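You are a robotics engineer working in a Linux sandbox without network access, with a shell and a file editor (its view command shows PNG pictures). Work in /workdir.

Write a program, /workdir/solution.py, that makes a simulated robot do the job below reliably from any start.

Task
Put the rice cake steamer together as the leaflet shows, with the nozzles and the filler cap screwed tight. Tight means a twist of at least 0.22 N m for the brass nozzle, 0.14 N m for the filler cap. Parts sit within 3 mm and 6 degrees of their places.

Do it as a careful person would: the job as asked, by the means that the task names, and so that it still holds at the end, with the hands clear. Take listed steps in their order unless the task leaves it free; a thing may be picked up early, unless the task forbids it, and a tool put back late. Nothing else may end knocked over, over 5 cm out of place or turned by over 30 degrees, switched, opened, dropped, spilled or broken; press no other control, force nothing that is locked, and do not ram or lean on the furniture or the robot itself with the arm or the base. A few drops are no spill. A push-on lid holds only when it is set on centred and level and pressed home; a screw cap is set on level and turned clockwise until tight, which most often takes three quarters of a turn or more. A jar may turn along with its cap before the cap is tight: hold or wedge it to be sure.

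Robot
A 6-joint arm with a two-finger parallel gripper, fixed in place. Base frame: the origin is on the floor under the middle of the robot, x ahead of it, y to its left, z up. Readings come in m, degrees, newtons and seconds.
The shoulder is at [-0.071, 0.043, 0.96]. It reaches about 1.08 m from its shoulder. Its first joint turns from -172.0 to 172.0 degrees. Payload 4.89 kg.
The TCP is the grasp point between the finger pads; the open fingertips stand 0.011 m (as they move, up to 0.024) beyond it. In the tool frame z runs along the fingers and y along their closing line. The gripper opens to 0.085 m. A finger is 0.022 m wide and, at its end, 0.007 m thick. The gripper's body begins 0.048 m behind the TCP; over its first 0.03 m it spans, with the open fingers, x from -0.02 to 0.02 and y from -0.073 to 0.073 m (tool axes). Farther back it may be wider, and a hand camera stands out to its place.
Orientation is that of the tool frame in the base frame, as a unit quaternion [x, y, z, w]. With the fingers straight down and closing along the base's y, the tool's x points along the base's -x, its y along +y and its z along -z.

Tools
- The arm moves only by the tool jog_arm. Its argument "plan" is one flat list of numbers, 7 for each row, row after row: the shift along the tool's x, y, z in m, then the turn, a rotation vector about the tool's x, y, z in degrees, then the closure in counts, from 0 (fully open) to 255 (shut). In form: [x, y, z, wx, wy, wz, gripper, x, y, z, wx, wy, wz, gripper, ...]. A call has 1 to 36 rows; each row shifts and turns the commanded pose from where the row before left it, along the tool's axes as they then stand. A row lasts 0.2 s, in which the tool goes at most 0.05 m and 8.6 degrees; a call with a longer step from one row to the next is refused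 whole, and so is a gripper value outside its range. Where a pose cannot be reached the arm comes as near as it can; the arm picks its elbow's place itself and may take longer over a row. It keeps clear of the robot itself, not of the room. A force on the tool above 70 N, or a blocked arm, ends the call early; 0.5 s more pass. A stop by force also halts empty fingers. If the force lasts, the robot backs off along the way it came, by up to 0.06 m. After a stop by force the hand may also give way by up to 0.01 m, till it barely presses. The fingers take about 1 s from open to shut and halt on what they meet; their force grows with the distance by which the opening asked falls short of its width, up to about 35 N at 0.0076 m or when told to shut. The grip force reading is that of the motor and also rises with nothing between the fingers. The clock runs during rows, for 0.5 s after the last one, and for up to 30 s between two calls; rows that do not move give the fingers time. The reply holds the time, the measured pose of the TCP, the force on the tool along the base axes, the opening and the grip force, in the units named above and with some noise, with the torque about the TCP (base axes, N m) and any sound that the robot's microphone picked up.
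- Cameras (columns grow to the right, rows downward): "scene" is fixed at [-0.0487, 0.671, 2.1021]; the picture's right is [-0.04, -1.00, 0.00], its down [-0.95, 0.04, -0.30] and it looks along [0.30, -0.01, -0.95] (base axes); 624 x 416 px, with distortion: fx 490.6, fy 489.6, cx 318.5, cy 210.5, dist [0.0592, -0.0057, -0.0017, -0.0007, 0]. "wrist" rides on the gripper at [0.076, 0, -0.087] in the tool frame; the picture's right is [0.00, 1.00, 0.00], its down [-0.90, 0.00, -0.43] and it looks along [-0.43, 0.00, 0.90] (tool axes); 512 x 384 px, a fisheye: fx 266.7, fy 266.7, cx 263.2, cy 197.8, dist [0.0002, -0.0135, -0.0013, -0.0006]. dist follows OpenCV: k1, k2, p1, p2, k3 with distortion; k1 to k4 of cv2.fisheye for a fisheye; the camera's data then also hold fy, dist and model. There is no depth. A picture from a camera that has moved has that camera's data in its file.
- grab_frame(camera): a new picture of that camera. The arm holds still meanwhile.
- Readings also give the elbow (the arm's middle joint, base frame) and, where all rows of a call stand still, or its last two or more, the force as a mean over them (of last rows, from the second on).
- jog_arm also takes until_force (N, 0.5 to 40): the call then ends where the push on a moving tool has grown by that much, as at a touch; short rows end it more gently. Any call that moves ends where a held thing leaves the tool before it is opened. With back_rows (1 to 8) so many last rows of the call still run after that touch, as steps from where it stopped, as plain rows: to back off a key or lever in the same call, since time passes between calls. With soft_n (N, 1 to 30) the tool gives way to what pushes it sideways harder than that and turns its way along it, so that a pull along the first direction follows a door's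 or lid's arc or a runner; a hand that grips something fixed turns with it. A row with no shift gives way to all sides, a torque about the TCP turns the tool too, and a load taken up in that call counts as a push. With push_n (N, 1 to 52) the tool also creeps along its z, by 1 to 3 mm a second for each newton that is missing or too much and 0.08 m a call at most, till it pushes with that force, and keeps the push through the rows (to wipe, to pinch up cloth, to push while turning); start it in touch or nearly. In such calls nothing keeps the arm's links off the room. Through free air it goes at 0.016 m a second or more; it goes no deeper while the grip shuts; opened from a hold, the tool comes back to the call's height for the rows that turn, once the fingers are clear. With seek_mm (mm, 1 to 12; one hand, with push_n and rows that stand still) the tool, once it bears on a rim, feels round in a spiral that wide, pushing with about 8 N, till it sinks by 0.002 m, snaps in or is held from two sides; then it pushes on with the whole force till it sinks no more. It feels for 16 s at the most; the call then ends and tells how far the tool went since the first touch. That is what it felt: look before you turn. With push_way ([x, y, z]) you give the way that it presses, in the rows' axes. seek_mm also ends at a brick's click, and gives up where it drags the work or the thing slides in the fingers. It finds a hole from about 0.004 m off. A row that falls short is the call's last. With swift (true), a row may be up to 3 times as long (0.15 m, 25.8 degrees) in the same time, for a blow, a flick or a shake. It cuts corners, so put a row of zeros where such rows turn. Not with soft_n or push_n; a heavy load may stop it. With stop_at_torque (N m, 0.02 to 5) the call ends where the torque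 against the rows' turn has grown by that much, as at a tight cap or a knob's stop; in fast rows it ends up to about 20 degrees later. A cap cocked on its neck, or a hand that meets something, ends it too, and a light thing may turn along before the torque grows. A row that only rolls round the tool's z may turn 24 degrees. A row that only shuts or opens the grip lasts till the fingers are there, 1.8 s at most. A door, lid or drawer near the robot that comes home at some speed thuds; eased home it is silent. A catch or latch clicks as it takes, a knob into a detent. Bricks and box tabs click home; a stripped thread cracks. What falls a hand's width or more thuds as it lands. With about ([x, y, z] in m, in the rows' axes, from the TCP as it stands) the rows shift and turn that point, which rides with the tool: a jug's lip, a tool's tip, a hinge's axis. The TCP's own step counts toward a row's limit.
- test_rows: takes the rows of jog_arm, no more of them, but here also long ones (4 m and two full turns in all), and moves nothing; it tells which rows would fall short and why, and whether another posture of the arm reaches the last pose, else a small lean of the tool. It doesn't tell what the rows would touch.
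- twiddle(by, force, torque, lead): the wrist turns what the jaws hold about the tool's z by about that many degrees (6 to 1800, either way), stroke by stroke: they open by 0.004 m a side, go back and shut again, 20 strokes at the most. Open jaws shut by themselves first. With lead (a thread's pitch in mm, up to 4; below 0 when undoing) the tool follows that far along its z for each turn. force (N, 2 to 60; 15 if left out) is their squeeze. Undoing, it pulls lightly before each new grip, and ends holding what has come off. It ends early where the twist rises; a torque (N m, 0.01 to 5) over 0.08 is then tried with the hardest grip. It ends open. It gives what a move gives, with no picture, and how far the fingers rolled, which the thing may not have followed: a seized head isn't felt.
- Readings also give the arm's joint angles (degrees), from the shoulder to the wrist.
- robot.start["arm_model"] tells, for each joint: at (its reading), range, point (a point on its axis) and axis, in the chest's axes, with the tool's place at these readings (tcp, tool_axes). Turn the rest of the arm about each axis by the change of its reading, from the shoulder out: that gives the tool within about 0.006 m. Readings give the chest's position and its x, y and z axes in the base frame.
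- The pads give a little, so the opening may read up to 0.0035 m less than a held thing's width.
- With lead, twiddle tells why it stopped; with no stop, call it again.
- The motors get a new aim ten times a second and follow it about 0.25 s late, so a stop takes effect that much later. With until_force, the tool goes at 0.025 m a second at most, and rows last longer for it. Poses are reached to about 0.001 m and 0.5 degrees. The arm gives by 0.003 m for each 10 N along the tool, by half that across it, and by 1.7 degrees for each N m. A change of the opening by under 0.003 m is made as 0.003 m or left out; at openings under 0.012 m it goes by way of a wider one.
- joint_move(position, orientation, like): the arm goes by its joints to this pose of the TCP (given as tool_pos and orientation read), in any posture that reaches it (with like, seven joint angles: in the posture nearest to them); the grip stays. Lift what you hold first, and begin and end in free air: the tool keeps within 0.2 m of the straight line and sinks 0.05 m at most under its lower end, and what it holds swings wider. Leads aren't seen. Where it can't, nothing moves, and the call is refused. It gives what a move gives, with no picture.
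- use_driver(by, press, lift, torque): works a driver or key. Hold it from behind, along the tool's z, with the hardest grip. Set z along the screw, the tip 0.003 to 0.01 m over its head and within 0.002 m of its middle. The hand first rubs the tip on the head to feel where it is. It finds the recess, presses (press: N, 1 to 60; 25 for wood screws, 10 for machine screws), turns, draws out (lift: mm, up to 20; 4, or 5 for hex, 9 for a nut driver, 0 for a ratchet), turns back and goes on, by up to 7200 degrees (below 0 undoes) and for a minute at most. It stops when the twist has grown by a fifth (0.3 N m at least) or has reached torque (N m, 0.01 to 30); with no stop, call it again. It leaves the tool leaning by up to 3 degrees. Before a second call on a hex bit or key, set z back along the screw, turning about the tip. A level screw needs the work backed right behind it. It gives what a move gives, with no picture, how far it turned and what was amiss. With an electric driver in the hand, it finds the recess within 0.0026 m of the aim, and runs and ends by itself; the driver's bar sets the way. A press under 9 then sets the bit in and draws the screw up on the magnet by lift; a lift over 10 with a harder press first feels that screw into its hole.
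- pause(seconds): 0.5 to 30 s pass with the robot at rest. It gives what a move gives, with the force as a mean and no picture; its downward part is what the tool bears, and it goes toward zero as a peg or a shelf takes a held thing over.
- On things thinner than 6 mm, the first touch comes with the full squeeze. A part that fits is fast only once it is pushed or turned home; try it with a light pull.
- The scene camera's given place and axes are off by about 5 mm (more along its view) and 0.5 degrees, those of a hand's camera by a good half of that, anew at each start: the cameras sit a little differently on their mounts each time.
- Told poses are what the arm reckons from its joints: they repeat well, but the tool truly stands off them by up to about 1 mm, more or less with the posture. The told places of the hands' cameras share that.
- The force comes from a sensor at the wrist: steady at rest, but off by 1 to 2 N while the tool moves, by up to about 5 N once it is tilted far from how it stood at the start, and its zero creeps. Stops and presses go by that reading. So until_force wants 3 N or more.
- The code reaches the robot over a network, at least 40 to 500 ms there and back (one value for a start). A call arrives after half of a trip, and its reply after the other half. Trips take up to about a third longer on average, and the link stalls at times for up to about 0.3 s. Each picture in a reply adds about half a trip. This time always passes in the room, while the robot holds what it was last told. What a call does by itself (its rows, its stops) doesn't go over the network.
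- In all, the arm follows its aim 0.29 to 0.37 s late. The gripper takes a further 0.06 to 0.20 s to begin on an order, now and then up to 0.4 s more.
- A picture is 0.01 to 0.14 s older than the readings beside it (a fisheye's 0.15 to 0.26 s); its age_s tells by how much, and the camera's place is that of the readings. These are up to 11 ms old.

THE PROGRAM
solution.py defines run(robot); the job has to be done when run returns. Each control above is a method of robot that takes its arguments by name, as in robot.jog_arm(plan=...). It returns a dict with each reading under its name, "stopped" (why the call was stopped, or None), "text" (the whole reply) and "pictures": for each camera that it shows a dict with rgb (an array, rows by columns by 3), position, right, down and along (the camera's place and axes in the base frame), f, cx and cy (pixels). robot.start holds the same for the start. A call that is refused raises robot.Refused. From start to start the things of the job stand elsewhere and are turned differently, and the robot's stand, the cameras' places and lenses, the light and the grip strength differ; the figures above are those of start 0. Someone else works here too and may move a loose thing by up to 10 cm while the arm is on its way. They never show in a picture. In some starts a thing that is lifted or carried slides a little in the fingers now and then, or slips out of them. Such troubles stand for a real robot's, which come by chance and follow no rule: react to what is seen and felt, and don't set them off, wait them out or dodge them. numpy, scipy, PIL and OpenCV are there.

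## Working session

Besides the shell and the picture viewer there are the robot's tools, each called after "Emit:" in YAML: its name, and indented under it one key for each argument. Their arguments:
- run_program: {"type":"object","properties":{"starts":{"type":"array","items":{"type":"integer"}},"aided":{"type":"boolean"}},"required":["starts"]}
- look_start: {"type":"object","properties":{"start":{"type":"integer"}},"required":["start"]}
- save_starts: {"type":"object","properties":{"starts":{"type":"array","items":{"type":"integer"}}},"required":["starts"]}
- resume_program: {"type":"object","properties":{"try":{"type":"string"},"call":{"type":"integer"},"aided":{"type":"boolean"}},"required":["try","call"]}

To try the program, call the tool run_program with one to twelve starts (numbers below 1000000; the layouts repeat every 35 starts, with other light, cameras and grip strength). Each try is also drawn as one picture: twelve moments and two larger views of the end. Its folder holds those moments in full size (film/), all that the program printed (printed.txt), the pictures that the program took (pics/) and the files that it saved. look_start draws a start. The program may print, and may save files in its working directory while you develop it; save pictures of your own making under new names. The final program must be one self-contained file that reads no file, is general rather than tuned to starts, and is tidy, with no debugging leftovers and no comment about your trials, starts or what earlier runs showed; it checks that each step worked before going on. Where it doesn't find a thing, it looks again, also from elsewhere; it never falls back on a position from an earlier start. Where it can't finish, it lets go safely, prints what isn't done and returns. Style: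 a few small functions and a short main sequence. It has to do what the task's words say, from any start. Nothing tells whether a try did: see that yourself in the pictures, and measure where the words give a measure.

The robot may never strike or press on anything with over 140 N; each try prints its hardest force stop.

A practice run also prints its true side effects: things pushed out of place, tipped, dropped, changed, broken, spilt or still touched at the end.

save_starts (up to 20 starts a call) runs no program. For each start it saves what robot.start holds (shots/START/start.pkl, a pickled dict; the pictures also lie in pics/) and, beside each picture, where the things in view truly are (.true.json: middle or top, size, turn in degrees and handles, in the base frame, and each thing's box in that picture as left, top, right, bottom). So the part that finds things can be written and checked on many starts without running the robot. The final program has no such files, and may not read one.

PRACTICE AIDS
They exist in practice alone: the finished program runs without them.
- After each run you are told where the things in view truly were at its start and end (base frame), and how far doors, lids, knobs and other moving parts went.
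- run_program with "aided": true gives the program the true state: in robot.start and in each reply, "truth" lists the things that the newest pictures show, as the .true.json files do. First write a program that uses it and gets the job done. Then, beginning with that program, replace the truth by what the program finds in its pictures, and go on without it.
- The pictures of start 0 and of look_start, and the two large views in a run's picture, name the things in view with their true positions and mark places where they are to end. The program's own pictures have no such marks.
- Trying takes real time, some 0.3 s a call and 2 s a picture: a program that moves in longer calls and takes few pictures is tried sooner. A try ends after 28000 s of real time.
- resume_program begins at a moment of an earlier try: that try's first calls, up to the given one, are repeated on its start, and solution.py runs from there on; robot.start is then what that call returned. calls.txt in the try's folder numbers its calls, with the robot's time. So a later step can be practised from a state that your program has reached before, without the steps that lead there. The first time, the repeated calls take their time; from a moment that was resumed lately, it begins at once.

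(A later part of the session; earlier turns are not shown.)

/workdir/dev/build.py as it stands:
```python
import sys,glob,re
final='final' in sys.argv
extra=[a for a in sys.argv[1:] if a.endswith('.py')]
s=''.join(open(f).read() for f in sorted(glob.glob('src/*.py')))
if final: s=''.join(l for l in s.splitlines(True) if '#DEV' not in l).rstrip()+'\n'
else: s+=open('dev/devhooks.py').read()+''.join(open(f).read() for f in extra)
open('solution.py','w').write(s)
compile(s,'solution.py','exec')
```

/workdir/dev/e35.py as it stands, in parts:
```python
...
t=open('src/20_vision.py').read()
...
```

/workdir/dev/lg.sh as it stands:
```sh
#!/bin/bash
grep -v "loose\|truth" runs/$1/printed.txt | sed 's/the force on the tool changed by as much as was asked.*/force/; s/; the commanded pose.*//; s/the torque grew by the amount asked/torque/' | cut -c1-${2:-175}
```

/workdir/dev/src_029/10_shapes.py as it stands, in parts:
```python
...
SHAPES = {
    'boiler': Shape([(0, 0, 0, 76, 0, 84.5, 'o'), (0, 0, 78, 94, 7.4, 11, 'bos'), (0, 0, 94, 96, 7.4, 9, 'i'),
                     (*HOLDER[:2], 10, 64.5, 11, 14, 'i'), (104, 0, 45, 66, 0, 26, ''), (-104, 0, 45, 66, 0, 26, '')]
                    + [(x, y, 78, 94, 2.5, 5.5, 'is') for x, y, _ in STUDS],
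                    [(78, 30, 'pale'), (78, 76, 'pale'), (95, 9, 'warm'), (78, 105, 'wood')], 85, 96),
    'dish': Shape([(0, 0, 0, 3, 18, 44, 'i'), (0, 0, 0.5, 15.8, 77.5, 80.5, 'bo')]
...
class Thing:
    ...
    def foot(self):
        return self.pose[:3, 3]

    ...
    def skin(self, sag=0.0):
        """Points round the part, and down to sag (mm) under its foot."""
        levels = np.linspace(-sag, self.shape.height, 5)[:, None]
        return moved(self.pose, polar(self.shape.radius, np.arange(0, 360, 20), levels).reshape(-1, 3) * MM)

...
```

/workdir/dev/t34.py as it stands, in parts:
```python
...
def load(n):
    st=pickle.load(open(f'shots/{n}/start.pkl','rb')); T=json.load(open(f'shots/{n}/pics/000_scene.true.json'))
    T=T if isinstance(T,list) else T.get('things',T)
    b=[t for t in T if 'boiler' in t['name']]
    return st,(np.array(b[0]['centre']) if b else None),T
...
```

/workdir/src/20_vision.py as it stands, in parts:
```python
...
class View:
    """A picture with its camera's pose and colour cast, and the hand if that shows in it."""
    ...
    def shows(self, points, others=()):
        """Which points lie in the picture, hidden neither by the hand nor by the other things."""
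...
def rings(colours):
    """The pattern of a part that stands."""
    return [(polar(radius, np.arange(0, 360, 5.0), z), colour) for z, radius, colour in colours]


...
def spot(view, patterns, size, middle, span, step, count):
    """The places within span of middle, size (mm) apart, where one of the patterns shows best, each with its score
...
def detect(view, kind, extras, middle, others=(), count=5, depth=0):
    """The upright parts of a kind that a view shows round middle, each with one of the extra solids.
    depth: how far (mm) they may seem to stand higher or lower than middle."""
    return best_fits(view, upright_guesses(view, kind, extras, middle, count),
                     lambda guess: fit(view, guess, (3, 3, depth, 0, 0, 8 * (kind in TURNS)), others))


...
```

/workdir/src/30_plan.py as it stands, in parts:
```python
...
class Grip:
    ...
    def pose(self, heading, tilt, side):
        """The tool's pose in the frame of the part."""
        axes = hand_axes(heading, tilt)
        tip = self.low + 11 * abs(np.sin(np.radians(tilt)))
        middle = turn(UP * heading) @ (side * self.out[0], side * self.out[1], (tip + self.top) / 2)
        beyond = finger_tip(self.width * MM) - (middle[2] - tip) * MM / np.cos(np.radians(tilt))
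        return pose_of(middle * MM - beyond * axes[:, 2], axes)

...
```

Emit:
run_program:
  starts: [1538,1468,2102,1434,1432,2125]
  aided: true

```text
start 1538: the program ran to its end; ended at 802 s after 364 calls; force stops 0; side effects: none; picture: runs/035_start1538/film.png
truly, at the start (base frame, m): steamer boiler middle [0.349, 0.475, 0.788], turned -45.0 degrees; drip dish middle [0.242, 0.817, 0.752], turned -16.0 degrees; bamboo tube middle [0.575, 0.437, 0.799], turned -45.0 degrees; rattan sleeve middle [0.513, 0.375, 0.764], turned -45.0 degrees; bamboo tube middle [0.631, 0.41, 0.799], turned -26.0 degrees; rattan sleeve middle [0.554, 0.31, 0.764], turned -53.0 degrees; bamboo tube middle [0.66, 0.333, 0.799], turned -175.0 degrees; rattan sleeve middle [0.615, 0.273, 0.764], turned -45.0 degrees; push stick middle [0.721, 0.41, 0.813], turned -45.0 degrees; brass nozzle middle [0.104, 0.766, 0.76], turned -41.0 degrees; brass nozzle middle [0.156, 0.72, 0.76], turned -41.0 degrees; brass nozzle middle [0.209, 0.673, 0.76], turned -41.0 degrees; filler cap middle [0.65, 0.481, 0.755], turned -45.0 degrees; drip dish tray middle [0.216, 0.787, 0.747], turned -41.0 degrees
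truly, at the end (base frame, m): steamer boiler middle [0.347, 0.474, 0.788], turned -46.0 degrees; drip dish middle [0.345, 0.472, 0.826], turned -47.0 degrees; bamboo tube middle [0.358, 0.42, 0.888], turned -32.0 degrees; rattan sleeve middle [0.294, 0.488, 0.893], turned -22.0 degrees; bamboo tube middle [0.385, 0.509, 0.888], turned -3.0 degrees; rattan sleeve middle [0.359, 0.42, 0.893], turned -30.0 degrees; bamboo tube middle [0.294, 0.488, 0.888], turned -141.0 degrees; rattan sleeve middle [0.386, 0.509, 0.893], turned -16.0 degrees; push stick middle [0.357, 0.574, 0.827], turned -15.0 degrees; brass nozzle middle [0.385, 0.51, 0.837], turned -156.0 degrees; brass nozzle middle [0.294, 0.488, 0.837], turned -36.0 degrees; brass nozzle middle [0.358, 0.42, 0.837], turned -85.0 degrees; filler cap middle [0.346, 0.473, 0.833], turned 8.0 degrees; drip dish tray middle [0.216, 0.787, 0.747], turned -41.0 degrees; bamboo tube tray middle [0.622, 0.382, 0.752], turned -45.0 degrees; leaflet middle [0.62, 0.864, 0.873], turned -45.0 degrees
hort by -2.2 t=792.6 p=[358.5 573.  889. ] F=[-0.1  0.4  0.9] T=[-0.05  0.03  0.01] w=13.7 sq=42
    boiler boiler q 0.78 moved [-0.2 -0.1 -0. ] turn [0.  0.  0.1] lean 0.0  [v88]
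    check stick q 0.86 moved [-0.7  0.3 -0.7] turn [-0. -0. -0.] lean 0.0 err [-1.1 -0.1 -0.7] tilt 0 [v89]
== saved stick done call 362 t=796 real=2668 cpu=103
                                                                                                                                                                                                                                                                                                                                                                                                                                                                                                                                                                                                                                                                                                                                                                                                                                                                                                                                                                                                                                                                                                                                                                                                                                                                                                                                                                                                                                                                                                                                                                                                                                                                                                                                                                                                                                                                                                                                                                                                                                                                                                                                                                                    
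twists 0.48 0.34 0.46 0.23 left 0 real 2679
survey saw 11

start 1468: the program ran to its end; ended at 750 s after 363 calls; force stops 0; side effects: none; picture: runs/035_start1468/film.png
truly, at the start (base frame, m): steamer boiler middle [0.349, 0.475, 0.788], turned -45.0 degrees; drip dish middle [0.243, 0.817, 0.752], turned -16.0 degrees; bamboo tube middle [0.575, 0.436, 0.799], turned -45.0 degrees; rattan sleeve middle [0.513, 0.375, 0.764], turned -45.0 degrees; bamboo tube middle [0.631, 0.409, 0.799], turned -26.0 degrees; rattan sleeve middle [0.554, 0.31, 0.764], turned -53.0 degrees; bamboo tube middle [0.66, 0.332, 0.799], turned -175.0 degrees; rattan sleeve middle [0.615, 0.273, 0.764], turned -45.0 degrees; push stick middle [0.721, 0.41, 0.813], turned -45.0 degrees; brass nozzle middle [0.104, 0.766, 0.76], turned -41.0 degrees; brass nozzle middle [0.157, 0.72, 0.76], turned -41.0 degrees; brass nozzle middle [0.209, 0.673, 0.76], turned -41.0 degrees; filler cap middle [0.651, 0.481, 0.755], turned -45.0 degrees; bamboo tube tray middle [0.622, 0.382, 0.752], turned -45.0 degrees
truly, at the end (base frame, m): steamer boiler middle [0.349, 0.475, 0.788], turned -45.0 degrees; drip dish middle [0.347, 0.474, 0.826], turned -45.0 degrees; bamboo tube middle [0.386, 0.51, 0.888], turned -30.0 degrees; rattan sleeve middle [0.296, 0.488, 0.893], turned -21.0 degrees; bamboo tube middle [0.295, 0.487, 0.888], turned -2.0 degrees; rattan sleeve middle [0.386, 0.511, 0.893], turned -28.0 degrees; bamboo tube middle [0.36, 0.422, 0.888], turned -150.0 degrees; rattan sleeve middle [0.36, 0.422, 0.893], turned -21.0 degrees; push stick middle [0.356, 0.574, 0.827], turned -21.0 degrees; brass nozzle middle [0.385, 0.511, 0.837], turned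 -156.0 degrees; brass nozzle middle [0.295, 0.487, 0.837], turned -32.0 degrees; brass nozzle middle [0.361, 0.421, 0.837], turned -82.0 degrees; filler cap middle [0.347, 0.473, 0.833], turned 4.0 degrees; drip dish tray middle [0.216, 0.787, 0.747], turned -41.0 degrees; bamboo tube tray middle [0.622, 0.382, 0.752], turned -45.0 degrees; leaflet middle [0.62, 0.863, 0.873], turned -45.0 degrees
t
   down, short by 0.0 t=741.7 p=[358.2 573.4 888.1] F=[0.3 1.3 0.6] T=[-0.12 -0.02  0.02] w=14.1 sq=29
    boiler boiler q 0.72 moved [ 0.1 -0.1  0. ] turn [ 0.   0.  -0.1] lean 0.0  [v87]
    check stick q 0.95 moved [-1.  -0.1 -0.6] turn [ 0.1 -0.1  0. ] lean 0.2 err [ 0.4  0.  -0.7] tilt 0 [v88]
== saved stick done call 361 t=745 real=2525 cpu=88
                                                                                                                                                                                                                                                                                                                                                                                                                                                                                                                                                                                                                                                                                                                                                                                                                                                                                                                                                                                                                                                                                                                                                                                                                                                                                                                                                                                                                                                                                                                                                                                                                                                                                                            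                                                                                                                                                                                                                                                                                                                                                                                                                                                                        
twists 0.32 0.36 0.34 0.20 left 0 real 2535

start 2102: the program ran to its end; ended at 851 s after 352 calls; force stops 0; side effects: none; picture: runs/035_start2102/film.png
truly, at the start (base frame, m): steamer boiler middle [0.565, 0.578, 0.788], turned 36.0 degrees; drip dish middle [0.344, 0.805, 0.752], turned -6.0 degrees; bamboo tube middle [0.695, 0.409, 0.799], turned -48.0 degrees; rattan sleeve middle [0.631, 0.35, 0.764], turned -48.0 degrees; bamboo tube middle [0.744, 0.355, 0.799], turned -8.0 degrees; rattan sleeve middle [0.659, 0.279, 0.764], turned 172.0 degrees; bamboo tube middle [0.805, 0.31, 0.799], turned -88.0 degrees; rattan sleeve middle [0.728, 0.244, 0.764], turned -48.0 degrees; push stick middle [0.84, 0.376, 0.813], turned -48.0 degrees; brass nozzle middle [0.217, 0.729, 0.76], turned -31.0 degrees; brass nozzle middle [0.258, 0.676, 0.76], turned 71.0 degrees; brass nozzle middle [0.337, 0.658, 0.76], turned -31.0 degrees; filler cap middle [0.773, 0.45, 0.755], turned -48.0 degrees; bamboo tube tray middle [0.74, 0.352, 0.752], turned -48.0 degrees
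truly, at the end (base frame, m): steamer boiler middle [0.564, 0.578, 0.788], turned 35.0 degrees; drip dish middle [0.566, 0.577, 0.826], turned -85.0 degrees; bamboo tube middle [0.62, 0.58, 0.888], turned -33.0 degrees; rattan sleeve middle [0.543, 0.527, 0.893], turned -33.0 degrees; bamboo tube middle [0.535, 0.62, 0.888], turned 17.0 degrees; rattan sleeve middle [0.62, 0.58, 0.893], turned -163.0 degrees; bamboo tube middle [0.543, 0.527, 0.888], turned -64.0 degrees; rattan sleeve middle [0.534, 0.62, 0.893], turned -14.0 degrees; push stick middle [0.468, 0.602, 0.827], turned -3.0 degrees; brass nozzle middle [0.619, 0.581, 0.837], turned -176.0 degrees; brass nozzle middle [0.543, 0.527, 0.837], turned -12.0 degrees; brass nozzle middle [0.535, 0.62, 0.837], turned -55.0 degrees; filler cap middle [0.566, 0.576, 0.833], turned 7.0 degrees; drip dish tray middle [0.323, 0.771, 0.747], turned -31.0 degrees; leaflet middle [0.823, 0.763, 0.873], turned -44.0 degrees; bamboo tube tray middle [0.74, 0.352, 0.752], turned -48.0 degrees
 tool got
   down, short by 0.0 t=841.4 p=[469.2 602.1 889.5] F=[-0.6  0.1  0.3] T=[ 0.01 -0.08 -0.04] w=13.9 sq=40
    boiler boiler q 0.77 moved [0.1 0.1 0. ] turn [0. 0. 0.] lean 0.0  [v86]
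    check stick q 0.72 moved [ 0.8  0.2 -1.2] turn [0.  0.2 0. ] lean 0.2 err [ 1.5  0.3 -0.9] tilt 0 [v87]
== saved stick done call 350 t=845 real=2792 cpu=106
                                                                                                                                                                                                                                                                                                                                                                                                                                                                                                                                                                                                                                                                                                                                                                                                                                                                                                                                                                                                                                                                                                                                                                                                                                                                                                                                                                                                                                                                                                                                                                                                                                                                                                                                                                                                                                                                                                                                                                                                                                                                                                                                                                                    
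twists 0.46 0.46 0.40 0.20 left 0 real 2803

start 1434: the program ran to its end; ended at 754 s after 366 calls; force stops 0; side effects: none; picture: runs/035_start1434/film.png
truly, at the start (base frame, m): steamer boiler middle [0.487, 0.663, 0.788], turned 72.0 degrees; drip dish middle [0.27, 0.862, 0.752], turned -14.0 degrees; bamboo tube middle [0.607, 0.462, 0.799], turned -53.0 degrees; rattan sleeve middle [0.537, 0.41, 0.764], turned -53.0 degrees; bamboo tube middle [0.661, 0.414, 0.799], turned 176.0 degrees; rattan sleeve middle [0.581, 0.352, 0.764], turned -53.0 degrees; bamboo tube middle [0.693, 0.347, 0.799], turned 27.0 degrees; rattan sleeve middle [0.624, 0.295, 0.764], turned -53.0 degrees; push stick middle [0.748, 0.416, 0.813], turned -53.0 degrees; brass nozzle middle [0.134, 0.805, 0.76], turned -39.0 degrees; brass nozzle middle [0.167, 0.746, 0.76], turned 164.0 degrees; brass nozzle middle [0.243, 0.717, 0.76], turned -39.0 degrees; filler cap middle [0.688, 0.496, 0.755], turned -53.0 degrees; bamboo tube tray middle [0.646, 0.402, 0.752], turned -53.0 degrees
truly, at the end (base frame, m): steamer boiler middle [0.486, 0.662, 0.788], turned 72.0 degrees; drip dish middle [0.489, 0.661, 0.826], turned -48.0 degrees; bamboo tube middle [0.438, 0.678, 0.888], turned -31.0 degrees; rattan sleeve middle [0.437, 0.679, 0.893], turned -31.0 degrees; bamboo tube middle [0.529, 0.698, 0.888], turned -162.0 degrees; rattan sleeve middle [0.501, 0.609, 0.893], turned -27.0 degrees; bamboo tube middle [0.501, 0.609, 0.888], turned 49.0 degrees; rattan sleeve middle [0.529, 0.697, 0.893], turned -22.0 degrees; push stick middle [0.395, 0.622, 0.827], turned 20.0 degrees; brass nozzle middle [0.5, 0.608, 0.837], turned -93.0 degrees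; brass nozzle middle [0.437, 0.678, 0.837], turned 170.0 degrees; brass nozzle middle [0.529, 0.698, 0.837], turned -141.0 degrees; filler cap middle [0.489, 0.661, 0.833], turned 9.0 degrees; drip dish tray middle [0.245, 0.831, 0.747], turned -39.0 degrees; bamboo tube tray middle [0.646, 0.402, 0.752], turned -53.0 degrees; leaflet middle [0.727, 0.853, 0.873], turned -48.0 degrees
 got
   down, short by 0.3 t=746.4 p=[395.2 623.  887.1] F=[1.5 0.6 0.6] T=[-0.05  0.16  0.03] w=14.0 sq=41
    boiler boiler q 0.79 moved [ 0.4 -0.1  0. ] turn [ 0.   0.  -0.1] lean 0.0  [v85]
    check stick q 0.89 moved [ 0.1 -0.2 -0.8] turn [-0.  0. -0.] lean 0.0 err [ 0.2  0.6 -1.2] tilt 0 [v86]
== saved stick done call 364 t=749 real=2578 cpu=85
                                                                                                                                                                                                                                                                                                                                                                                                                                                                                                                                                                                                                                                                                                                                                                                                                                                                                                                                                                                                                                                                                                                                                                                                                                                                                                                                                                                                                                                                                                                                                                                                                                                                                                                         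                                                                                                                                                                                                                                                                                                                                                                                                                                                           
twists 0.41 0.43 0.34 0.25 left 0 real 2587

start 1432: the program ran to its end; ended at 916 s after 406 calls; force stops 0; side effects: none; picture: runs/035_start1432/film.png
truly, at the start (base frame, m): steamer boiler middle [0.565, 0.662, 0.788], turned -54.0 degrees; drip dish middle [0.393, 0.894, 0.752], turned -18.0 degrees; bamboo tube middle [0.703, 0.492, 0.799], turned -44.0 degrees; rattan sleeve middle [0.642, 0.43, 0.764], turned -44.0 degrees; bamboo tube middle [0.754, 0.442, 0.799], turned -4.0 degrees; rattan sleeve middle [0.721, 0.386, 0.764], turned 46.0 degrees; bamboo tube middle [0.806, 0.391, 0.799], turned 36.0 degrees; rattan sleeve middle [0.745, 0.329, 0.764], turned -44.0 degrees; push stick middle [0.849, 0.467, 0.813], turned -44.0 degrees; brass nozzle middle [0.253, 0.848, 0.76], turned -43.0 degrees; brass nozzle middle [0.304, 0.8, 0.76], turned -43.0 degrees; brass nozzle middle [0.355, 0.752, 0.76], turned -43.0 degrees; filler cap middle [0.778, 0.537, 0.755], turned -44.0 degrees
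truly, at the end (base frame, m): steamer boiler middle [0.566, 0.662, 0.788], turned -55.0 degrees; drip dish middle [0.563, 0.662, 0.826], turned -55.0 degrees; bamboo tube middle [0.568, 0.607, 0.888], turned -30.0 degrees; rattan sleeve middle [0.568, 0.608, 0.893], turned -30.0 degrees; bamboo tube middle [0.515, 0.684, 0.888], turned 20.0 degrees; rattan sleeve middle [0.608, 0.692, 0.893], turned 11.0 degrees; bamboo tube middle [0.608, 0.692, 0.888], turned 20.0 degrees; rattan sleeve middle [0.515, 0.684, 0.893], turned -9.0 degrees; push stick middle [0.59, 0.759, 0.827], turned -110.0 degrees; brass nozzle middle [0.569, 0.607, 0.837], turned -95.0 degrees; brass nozzle middle [0.515, 0.684, 0.837], turned -35.0 degrees; brass nozzle middle [0.608, 0.692, 0.837], turned -146.0 degrees; filler cap middle [0.564, 0.661, 0.833], turned -14.0 degrees; leaflet middle [0.68, 0.968, 0.873], turned -52.0 degrees; drip dish tray middle [0.365, 0.865, 0.747], turned -43.0 degrees; bamboo tube tray middle [0.751, 0.438, 0.752], turned -44.0 degrees
 758.6 890.8] F=[0.1 0.5 7.4] T=[ 0.02 -0.09  0.01] w=13.9 sq=36
    boiler boiler q 0.78 moved [ 0.  -0.1  0. ] turn [ 0.   0.  -0.2] lean 0.0  [v96]
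    check stick q 0.96 moved [ 0.   1.2 -1.2] turn [ 0.   0.1 -0. ] lean 0.1 err [-0.2  2.3 -1.2] tilt 0 [v97]
== saved stick done call 404 t=910 real=3225 cpu=114
                                                                                                                                                                                                                                                                                                                                                                                                                                                                                                                                                                                                                                                                                                                                                                                                                                                                                                                                                                                                                                                                                                                                                                                                                                                                                                                                                                                                                                                                                                                                                                                                                                                                                                                                                                                                                                                                                                                                                                                                                                                                                                                                                                                    
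twists 0.43 0.42 0.45 0.22 left 0 real 3235
t=423 the cap is no longer where it was

start 2125: the program ran to its end; ended at 729 s after 362 calls; force stops 0; side effects: none; picture: runs/035_start2125/film.png
truly, at the start (base frame, m): steamer boiler middle [0.401, 0.602, 0.788], turned 31.0 degrees; drip dish middle [0.201, 0.884, 0.752], turned -11.0 degrees; bamboo tube middle [0.539, 0.472, 0.799], turned -45.0 degrees; rattan sleeve middle [0.478, 0.41, 0.764], turned -45.0 degrees; bamboo tube middle [0.573, 0.412, 0.799], turned -61.0 degrees; rattan sleeve middle [0.529, 0.359, 0.764], turned -45.0 degrees; bamboo tube middle [0.641, 0.37, 0.799], turned 35.0 degrees; rattan sleeve middle [0.58, 0.309, 0.764], turned -45.0 degrees; push stick middle [0.686, 0.446, 0.813], turned -45.0 degrees; brass nozzle middle [0.068, 0.821, 0.76], turned -36.0 degrees; brass nozzle middle [0.124, 0.779, 0.76], turned -36.0 degrees; brass nozzle middle [0.18, 0.738, 0.76], turned -36.0 degrees; filler cap middle [0.615, 0.516, 0.755], turned -45.0 degrees
truly, at the end (base frame, m): steamer boiler middle [0.401, 0.602, 0.788], turned 31.0 degrees; drip dish middle [0.402, 0.6, 0.826], turned -89.0 degrees; bamboo tube middle [0.457, 0.601, 0.888], turned -34.0 degrees; rattan sleeve middle [0.374, 0.645, 0.893], turned -19.0 degrees; bamboo tube middle [0.377, 0.552, 0.888], turned -40.0 degrees; rattan sleeve middle [0.457, 0.601, 0.893], turned -24.0 degrees; bamboo tube middle [0.374, 0.646, 0.888], turned 71.0 degrees; rattan sleeve middle [0.376, 0.552, 0.893], turned -14.0 degrees; push stick middle [0.305, 0.632, 0.827], turned -14.0 degrees; brass nozzle middle [0.456, 0.601, 0.837], turned 169.0 degrees; filler cap middle [0.402, 0.6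, 0.833], turned -34.0 degrees; drip dish tray middle [0.177, 0.852, 0.747], turned -36.0 degrees; leaflet middle [0.524, 0.947, 0.873], turned -46.0 degrees; bamboo tube tray middle [0.587, 0.417, 0.752], turned -45.0 degrees
t
   down, short by 1.6 t=720.9 p=[305.4 631.6 888.3] F=[-0.8 -0.9 -0.6] T=[ 0.17 -0.15  0.02] w=14.0 sq=33
    boiler boiler q 0.75 moved [-0.2  0.2  0. ] turn [ 0.   0.  -0.7] lean 0.0  [v85]
    check stick q 0.92 moved [-1.2 -1.3 -0.9] turn [0.1 0.  0. ] lean 0.1 err [ 0.8 -0.8 -1. ] tilt 0 [v86]
== saved stick done call 360 t=724 real=2464 cpu=79
                                                                                                                                                                                                                                                                                                                                                                                                                                                                                                                                                                                                                                                                                                                                                                                                                                                                                                                                                                                                                                                                                                                                                                                                                                                                                                                                                                                                                                                                                                                                                                                                                                                                                                                                                                                                                                                                                           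                                                                                                                                                                                                                                                                                         
twists 0.33 0.33 0.41 0.22 left 0 real 2474
```

```bash
cd /workdir; grep loose runs/035_start1538/printed.txt | head -5 | cut -c1-200; dev/lg.sh 035_start1432 150 | grep "saved\|plan\|short by\|rouble" | cut -c1-130
```

```text
   loose tu(631,410) tu(660,333) sl(554,310) sl(614,273) st(720,410)
   loose ca(649,482) tu(631,410) tu(660,333) sl(614,273) sl(554,311) sl(513,375) st(720,410)
   loose di(241,817) no(103,766) no(155,720) no(208,674) ca(649,482) tu(631,410) tu(660,333) sl(614,273) sl(554,311) sl(513,375) st(720,410)
   loose di(242,818) no(103,767) no(156,720) no(208,674) ca(649,482) tu(631,410) tu(660,333) sl(614,273) sl(554,311) sl(513,375) st(720,410)
   loose di(241,818) no(208,674) no(155,720) no(103,766) ca(649,482) tu(631,410) tu(660,333) sl(614,273) sl(554,311) sl(513,375) st(720,410)
== saved surveyed call 24 t=62 real=132 cpu=16
plan dish (392,895) cost 4.9 tilt 0 pick slack 49 roll -101 place slack 161 roll -81
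   down, short by 0.8 t=99.1 p=[498.4 614.3 851.2] F=[-0.4  0.3 -1.6] T=[-0.11  0.11  0.01] w=4.3 sq=33
== saved dish done call 44 t=102 real=259 cpu=22
plan nozzle (354,754) cost 4.7 tilt -4 pick slack 119 roll -92 place slack 50 roll -13
   down, short by 0.3 t=132.6 p=[607.2 691.9 865.8] F=[-0.4  0.1 -1.7] T=[-0.01 -0.02  0.01] w=21.6 sq=36
== saved nozzle done call 88 t=204 real=611 cpu=27
plan nozzle (303,801) cost 3.5 tilt 0 pick slack 88 roll -96 place slack 94 roll -129
   down, short by -0.1 t=233.5 p=[514.  683.1 865. ] F=[0.8 0.  0.6] T=[-0.05  0.12  0.01] w=22.1 sq=35
== saved nozzle done call 139 t=308 real=935 cpu=31
plan nozzle (252,849) cost 3.2 tilt 0 pick slack 54 roll -92 place slack 121 roll -75
   down, short by 0.3 t=340.6 p=[568.9 607.8 865.6] F=[-0.1 -0.7 -1.3] T=[ 0.05 -0.02 -0.01] w=22.1 sq=36
== saved nozzle done call 187 t=413 real=1267 cpu=35
plan cap (777,538) cost 4.9 tilt 4 pick slack 42 roll 127 place slack 92 roll 107
Trouble: the cap is no longer where it was
plan stick (848,468) cost 4.1 tilt -12 pick slack 42 roll 23 place slack 97 roll 23
plan cap (815,481) cost 37.0 tilt -36 pick slack 12 roll 95 place slack 34 roll 97
plan cap (274,837) cost 2.3 tilt 0 pick slack 61 roll -103 place slack 84 roll -112
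   down, short by 0.0 t=564.4 p=[563.4 661.8 858.4] F=[-0.5  0.1  1.1] T=[-0.08 -0.05  0.01] w=31.9 sq=36
== saved cap done call 274 t=630 real=1992 cpu=75
plan tube (805,392) cost 3.2 tilt -8 pick slack 78 roll -94 place slack 40 roll -54
   down, short by -1.1 t=662.5 p=[607.7 692.7 940.3] F=[-0.3  0.4  2.3] T=[-0.05  0.    0.01] w=32.9 sq=36
== saved tube done call 292 t=666 real=2135 cpu=81
plan tube (754,443) cost 0.0 tilt 0 pick slack 93 roll -97 place slack 74 roll -99
   down, short by 0.3 t=697.6 p=[514.4 685.4 936.3] F=[-0.4  0.   1.5] T=[ 0.02 -0.05  0.01] w=34.1 sq=35
== saved tube done call 310 t=701 real=2265 cpu=87
plan tube (703,493) cost 0.1 tilt 0 pick slack 106 roll -92 place slack 101 roll -95
   down, short by 2.0 t=734.5 p=[567.3 609.3 940. ] F=[-0.1  0.4  1.8] T=[-0.03  0.01 -0.01] w=32.9 sq=35
== saved tube done call 330 t=738 real=2411 cpu=93
plan sleeve (721,388) cost 4.8 tilt -8 pick slack 165 roll -92 place slack 54 roll -33
   down, short by 0.1 t=773.3 p=[607.6 690.9 913.1] F=[0.1 0.7 1.9] T=[-0.13  0.06  0.01] w=44.4 sq=36
== saved sleeve done call 348 t=777 real=2555 cpu=99
plan sleeve (745,330) cost 1.3 tilt 0 pick slack 165 roll -94 place slack 80 roll -98
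   down, short by 0.3 t=812.4 p=[514.  684.7 912.1] F=[-0.4  0.9  2. ] T=[-0.09 -0.04 -0.01] w=44.4 sq=35
== saved sleeve done call 366 t=816 real=2700 cpu=104
plan sleeve (641,431) cost 1.3 tilt 0 pick slack 202 roll -94 place slack 109 roll -95
   down, short by 0.6 t=851.3 p=[567.3 608.8 911.9] F=[-0.7  0.4  2.3] T=[-0.08 -0.08  0.  ] w=42.7 sq=35
== saved sleeve done call 385 t=855 real=2853 cpu=109
plan stick (355,755) cost 10.8 tilt -16 pick slack 109 roll -96 place slack 50 roll -30
   down, short by 44.2 t=884.9 p=[588.4 755.1 935.1] F=[-1.   1.4  1.2] T=[-0.09 -0.01  0.  ] w=13.9 sq=36
   down, short by -0.1 t=906.6 p=[586.6 758.6 890.8] F=[0.1 0.5 7.4] T=[ 0.02 -0.09  0.01] w=13.9 sq=36
== saved stick done call 404 t=910 real=3225 cpu=114
```

View /workdir/runs/035_start1538/v002_loose.jpg

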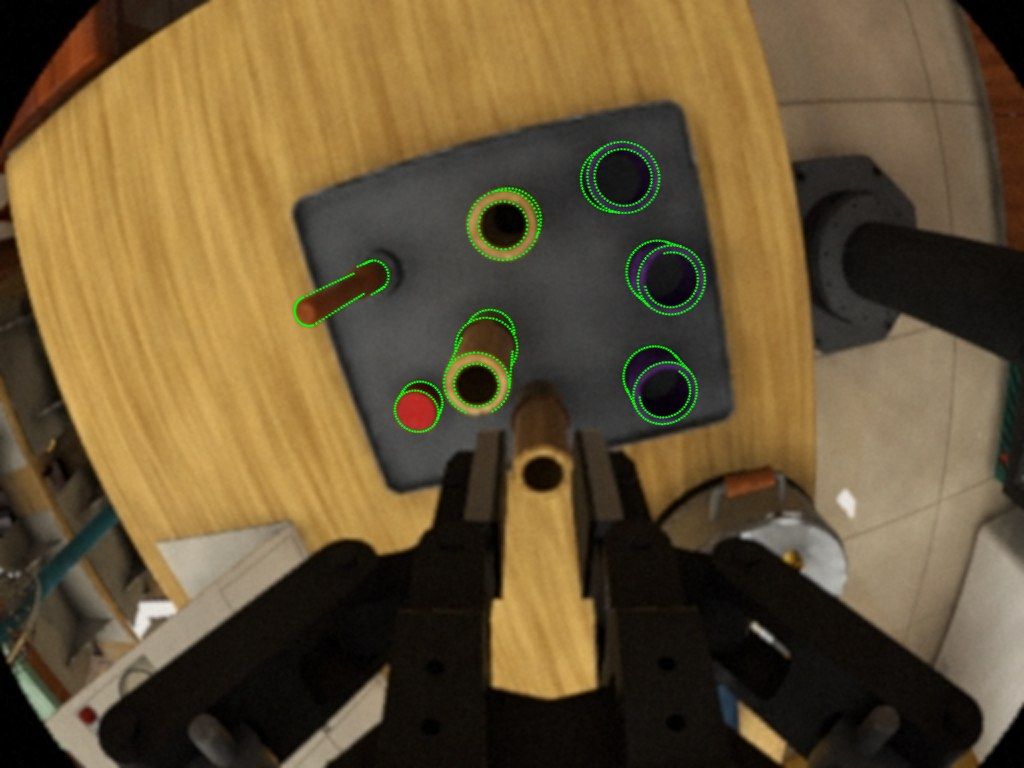

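```bash
cd /workdir; grep loose runs/035_start1538/printed.txt | sed -n 6,12p | cut -c1-200; cat > dev/t42.py <<'EOF'
import sys; sys.path.insert(0,'dev')
from t34 import *
for f in ('v001','v002'):
    d=pickle.load(open(f'runs/035_start1538/{f}_loose.pkl','rb')); v=s.View(d['lens'],np.eye(4),1.0,d['tool'],d['opening']); v.pose=d['pose']
    mid=np.r_[v.pose[:2,3]+0.3*v.pose[:2,2]*(v.pose[2,3]-0.74),0.744]; print(mid)
    print([(p[:2],round(sc,2)) for p,sc,_ in s.spot(v,[s.rings(s.SHAPES['tube'].colours)],24,mid,0.28,0.0015,5)])
    print([(t.foot[:2],round(q,2),v.shows(t.skin()).mean().round(2)) for t,q in s.detect(v,'tube',[()],mid,[],5)])
EOF
python3 dev/t42.py
```

```text
   loose no(209,675) no(103,767) no(156,721) ca(649,482) tu(631,410) tu(660,333) sl(614,273) sl(554,311) sl(513,375) st(720,410)
   loose no(156,720) no(209,674) ca(649,482) tu(631,410) tu(660,333) sl(614,273) sl(554,311) sl(513,375) st(720,410)
   loose no(209,674) ca(649,482) tu(631,410) tu(660,333) sl(614,273) sl(554,311) sl(513,375) st(720,410)
   loose ca(649,482) tu(574,437) tu(630,410) tu(660,333) sl(614,273) sl(512,375) sl(553,310) st(720,411)
   loose tu(575,437) tu(660,333) tu(631,410) sl(614,273) sl(553,310) sl(512,375) st(720,411)
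   loose tu(660,333) tu(574,437) sl(614,273) sl(512,375) sl(554,310) st(720,411)
   loose tu(574,437) sl(553,310) sl(513,375) sl(614,274) st(719,411)
[0.536 0.259 0.744]
[(array([0.659, 0.333]), 0.9), (array([0.631, 0.41 ]), 0.85), (array([0.574, 0.437]), 0.84), (array([0.464, 0.321]), 0.46), (array([0.815, 0.222]), 0.46)]
[(array([0.631, 0.41 ]), 0.95, np.float64(1.0)), (array([0.66 , 0.333]), 0.94, np.float64(1.0)), (array([0.574, 0.437]), 0.81, np.float64(0.56)), (array([0.463, 0.318]), 0.45, np.float64(0.73)), (array([0.82 , 0.217]), 0.32, np.float64(0.93))]
[0.635 0.352 0.744]
[(array([0.66 , 0.333]), 0.93), (array([0.631, 0.409]), 0.91), (array([0.574, 0.436]), 0.91), (array([0.621, 0.247]), 0.46), (array([0.915, 0.562]), 0.46)]
[(array([0.631, 0.41 ]), 0.93, np.float64(0.97)), (array([0.66 , 0.333]), 0.87, np.float64(1.0)), (array([0.574, 0.437]), 0.78, np.float64(0.74)), (array([0.624, 0.253]), 0.43, np.float64(1.0)), (array([0.913, 0.568]), 0.32, np.float64(1.0))]
```

```bash
cd /workdir && python3 dev/build.py final && grep -n "dev_\|DEV" solution.py; awk 'length>120' solution.py; wc -l solution.py; cp solution.py dev/final_3.py; diff dev/final_2.py dev/final_3.py | head -200
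```

```text
1340 solution.py
166a167
> USUAL_TABLE = 0.74  # a first guess at the table's height, until it is measured
180c181
<     """A picture with its camera's pose, and the hand if that shows in it."""
---
>     """A picture with its camera's pose and colour cast, and the hand if that shows in it."""
182c183
<     def __init__(self, picture, mount=np.eye(4), tool=None, opening=0.0):
---
>     def __init__(self, picture, mount=np.eye(4), tint=1.0, tool=None, opening=0.0):
188c189,190
<         hue, saturation, value = cv2.split(cv2.cvtColor(cv2.GaussianBlur(rgb, (0, 0), 0.5), cv2.COLOR_RGB2HSV))
---
>         balanced = cv2.GaussianBlur(np.minimum(rgb / tint, 1), (0, 0), 0.5)
>         hue, saturation, value = cv2.split(cv2.cvtColor(balanced, cv2.COLOR_RGB2HSV))
400a403,409
> def tint_of(views, boiler):
>     """The camera's colour cast, from the bare boiler's grey top."""
>     top = moved(boiler.pose, polar(np.array([[32], [70]]), np.arange(0, 360, 10), 78) * MM)
>     colour = np.median([sample(view.image, view.pixels(top)) for view in views], (0, 1, 2)) ** 2
>     return colour / colour.max()
> 
> 
436a446,452
> def likely_places(scene):
>     """Where on the table the scene picture seems to show the bare boiler, and last the middle of that picture."""
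>     eye, along = scene.pose[:3, 3], scene.pose[:3, 2]
>     middle = eye + along * (USUAL_TABLE - eye[2]) / along[2]
>     return [place for place, *_ in spot(scene, [rings(BARE_BOILER)], 100, middle, SPAN, 3 * MM, 2)] + [middle]
> 
> 
735c751,752
<         self.robot, self.body, self.mount, self.closure = robot, Body(robot.start), np.eye(4), 0.0
---
>         self.robot, self.body, self.closure = robot, Body(robot.start), 0.0
>         self.mount, self.tint = np.eye(4), 1.0
797c814
<         return View(picture, self.mount, self.tool, self.opening) if camera == 'wrist' else View(picture)
---
>         return View(picture, self.mount, self.tint, self.tool, self.opening) if camera == 'wrist' else View(picture)
818d834
< USUAL_TABLE = 0.74  # a first guess at the table's height, until it is measured
827c843
<         self.boiler, self.loose, self.clutter, self.trays, self.blocked = None, [], [], [], []
---
>         self.boiler, self.loose, self.clutter, self.sides, self.trays, self.blocked = None, [], [], [], [], []
911,916d926
<     def sides(self):
<         """Points on the table to the right and to the left of the boiler."""
<         return [self.boiler.foot + polar(0.29, self.body.outward(self.boiler.foot) + swing, 0.03)
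<                 for swing in (-108, 92)]
< 
<     @property
924,931c934,937
<     arm, known, base = bench.arm, bench.boiler, bench.body.base
<     ahead = known.foot if known else np.r_[arm.tool[:2, 3], USUAL_TABLE]
<     likely = [ahead] if known else [place for place, *_ in
<                                     spot(arm.look('scene'), [rings(BARE_BOILER)], 100, ahead, 0.9, 3 * MM, 3)
<                                     if np.linalg.norm(place - base) > 0.6]
<     around = [np.r_[base[:2], ahead[2]] + polar(0.75, bench.body.outward(ahead) + swing)
<               for swing in (-25, 5, -55, 35, -85)]
<     for point in likely + around:
---
>     known = bench.boiler
>     likely = [known.foot] if known else likely_places(bench.arm.look('scene'))
>     swings = bench.body.outward(likely[-1]) + np.array((0, 90, -90))
>     for point in [*likely, *(likely[-1] + polar(0.15 + 0.03 * bench.troubles, swings))]:
955c961
<     """Finds how the hand's camera sits, from pictures of the boiler with the hand turned five ways and a touch."""
---
>     """Finds the hand camera's mount and tint, from five pictures of the boiler and a touch."""
964c970,971
<     bench.arm.mount, bench.body.ground = bench.arm.mount @ mount, bench.table + TRAY
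---
>     bench.arm.mount, bench.arm.tint = bench.arm.mount @ mount, tint_of(views, bench.boiler)
>     bench.body.ground = bench.table + TRAY
979a987,1002
> def survey_side(bench, swing):
>     """Takes in the parts on one side of the boiler, with a new look if they stand off the middle of the view.
>     Notes where that is, and the ground that they take up on their tray."""
>     point = bench.boiler.foot + polar(0.29, bench.body.outward(bench.boiler.foot) + swing, 0.03)
>     for _ in range(3):
>         bench.note_loose(bench.look_at(point, 0.34, -90, 5))
>         group = [t for t in bench.loose if np.linalg.norm(t.foot - point) < 0.25]
>         middle = np.mean([t.foot for t in group] or [point], 0)[:2]
>         if np.linalg.norm(middle - point[:2]) < 0.1:
>             break
>         point[:2] = middle
>     bench.sides.append(point)
>     if group:
>         bench.trays.append(ConvexHull(np.vstack([t.skin()[:, :2] for t in group])))
> 
> 
981c1004
<     """Finds the boiler, the camera's mount, the parts on both sides and the ground that they take up on their trays."""
---
>     """Finds the boiler, the camera's mount and the parts to the right and to the left."""
984,987c1007,1009
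<     for point in bench.sides:
<         bench.note_loose(bench.look_at(point, 0.34, -90, 5))
<     groups = [[t.skin()[:, :2] for t in bench.loose if np.linalg.norm(t.foot - side) < 0.25] for side in bench.sides]
<     bench.trays = [ConvexHull(np.vstack(group)) for group in groups if group]
---
>     bench.sides, bench.trays = [], []
>     for swing in (-108, 92):
>         survey_side(bench, swing)
```

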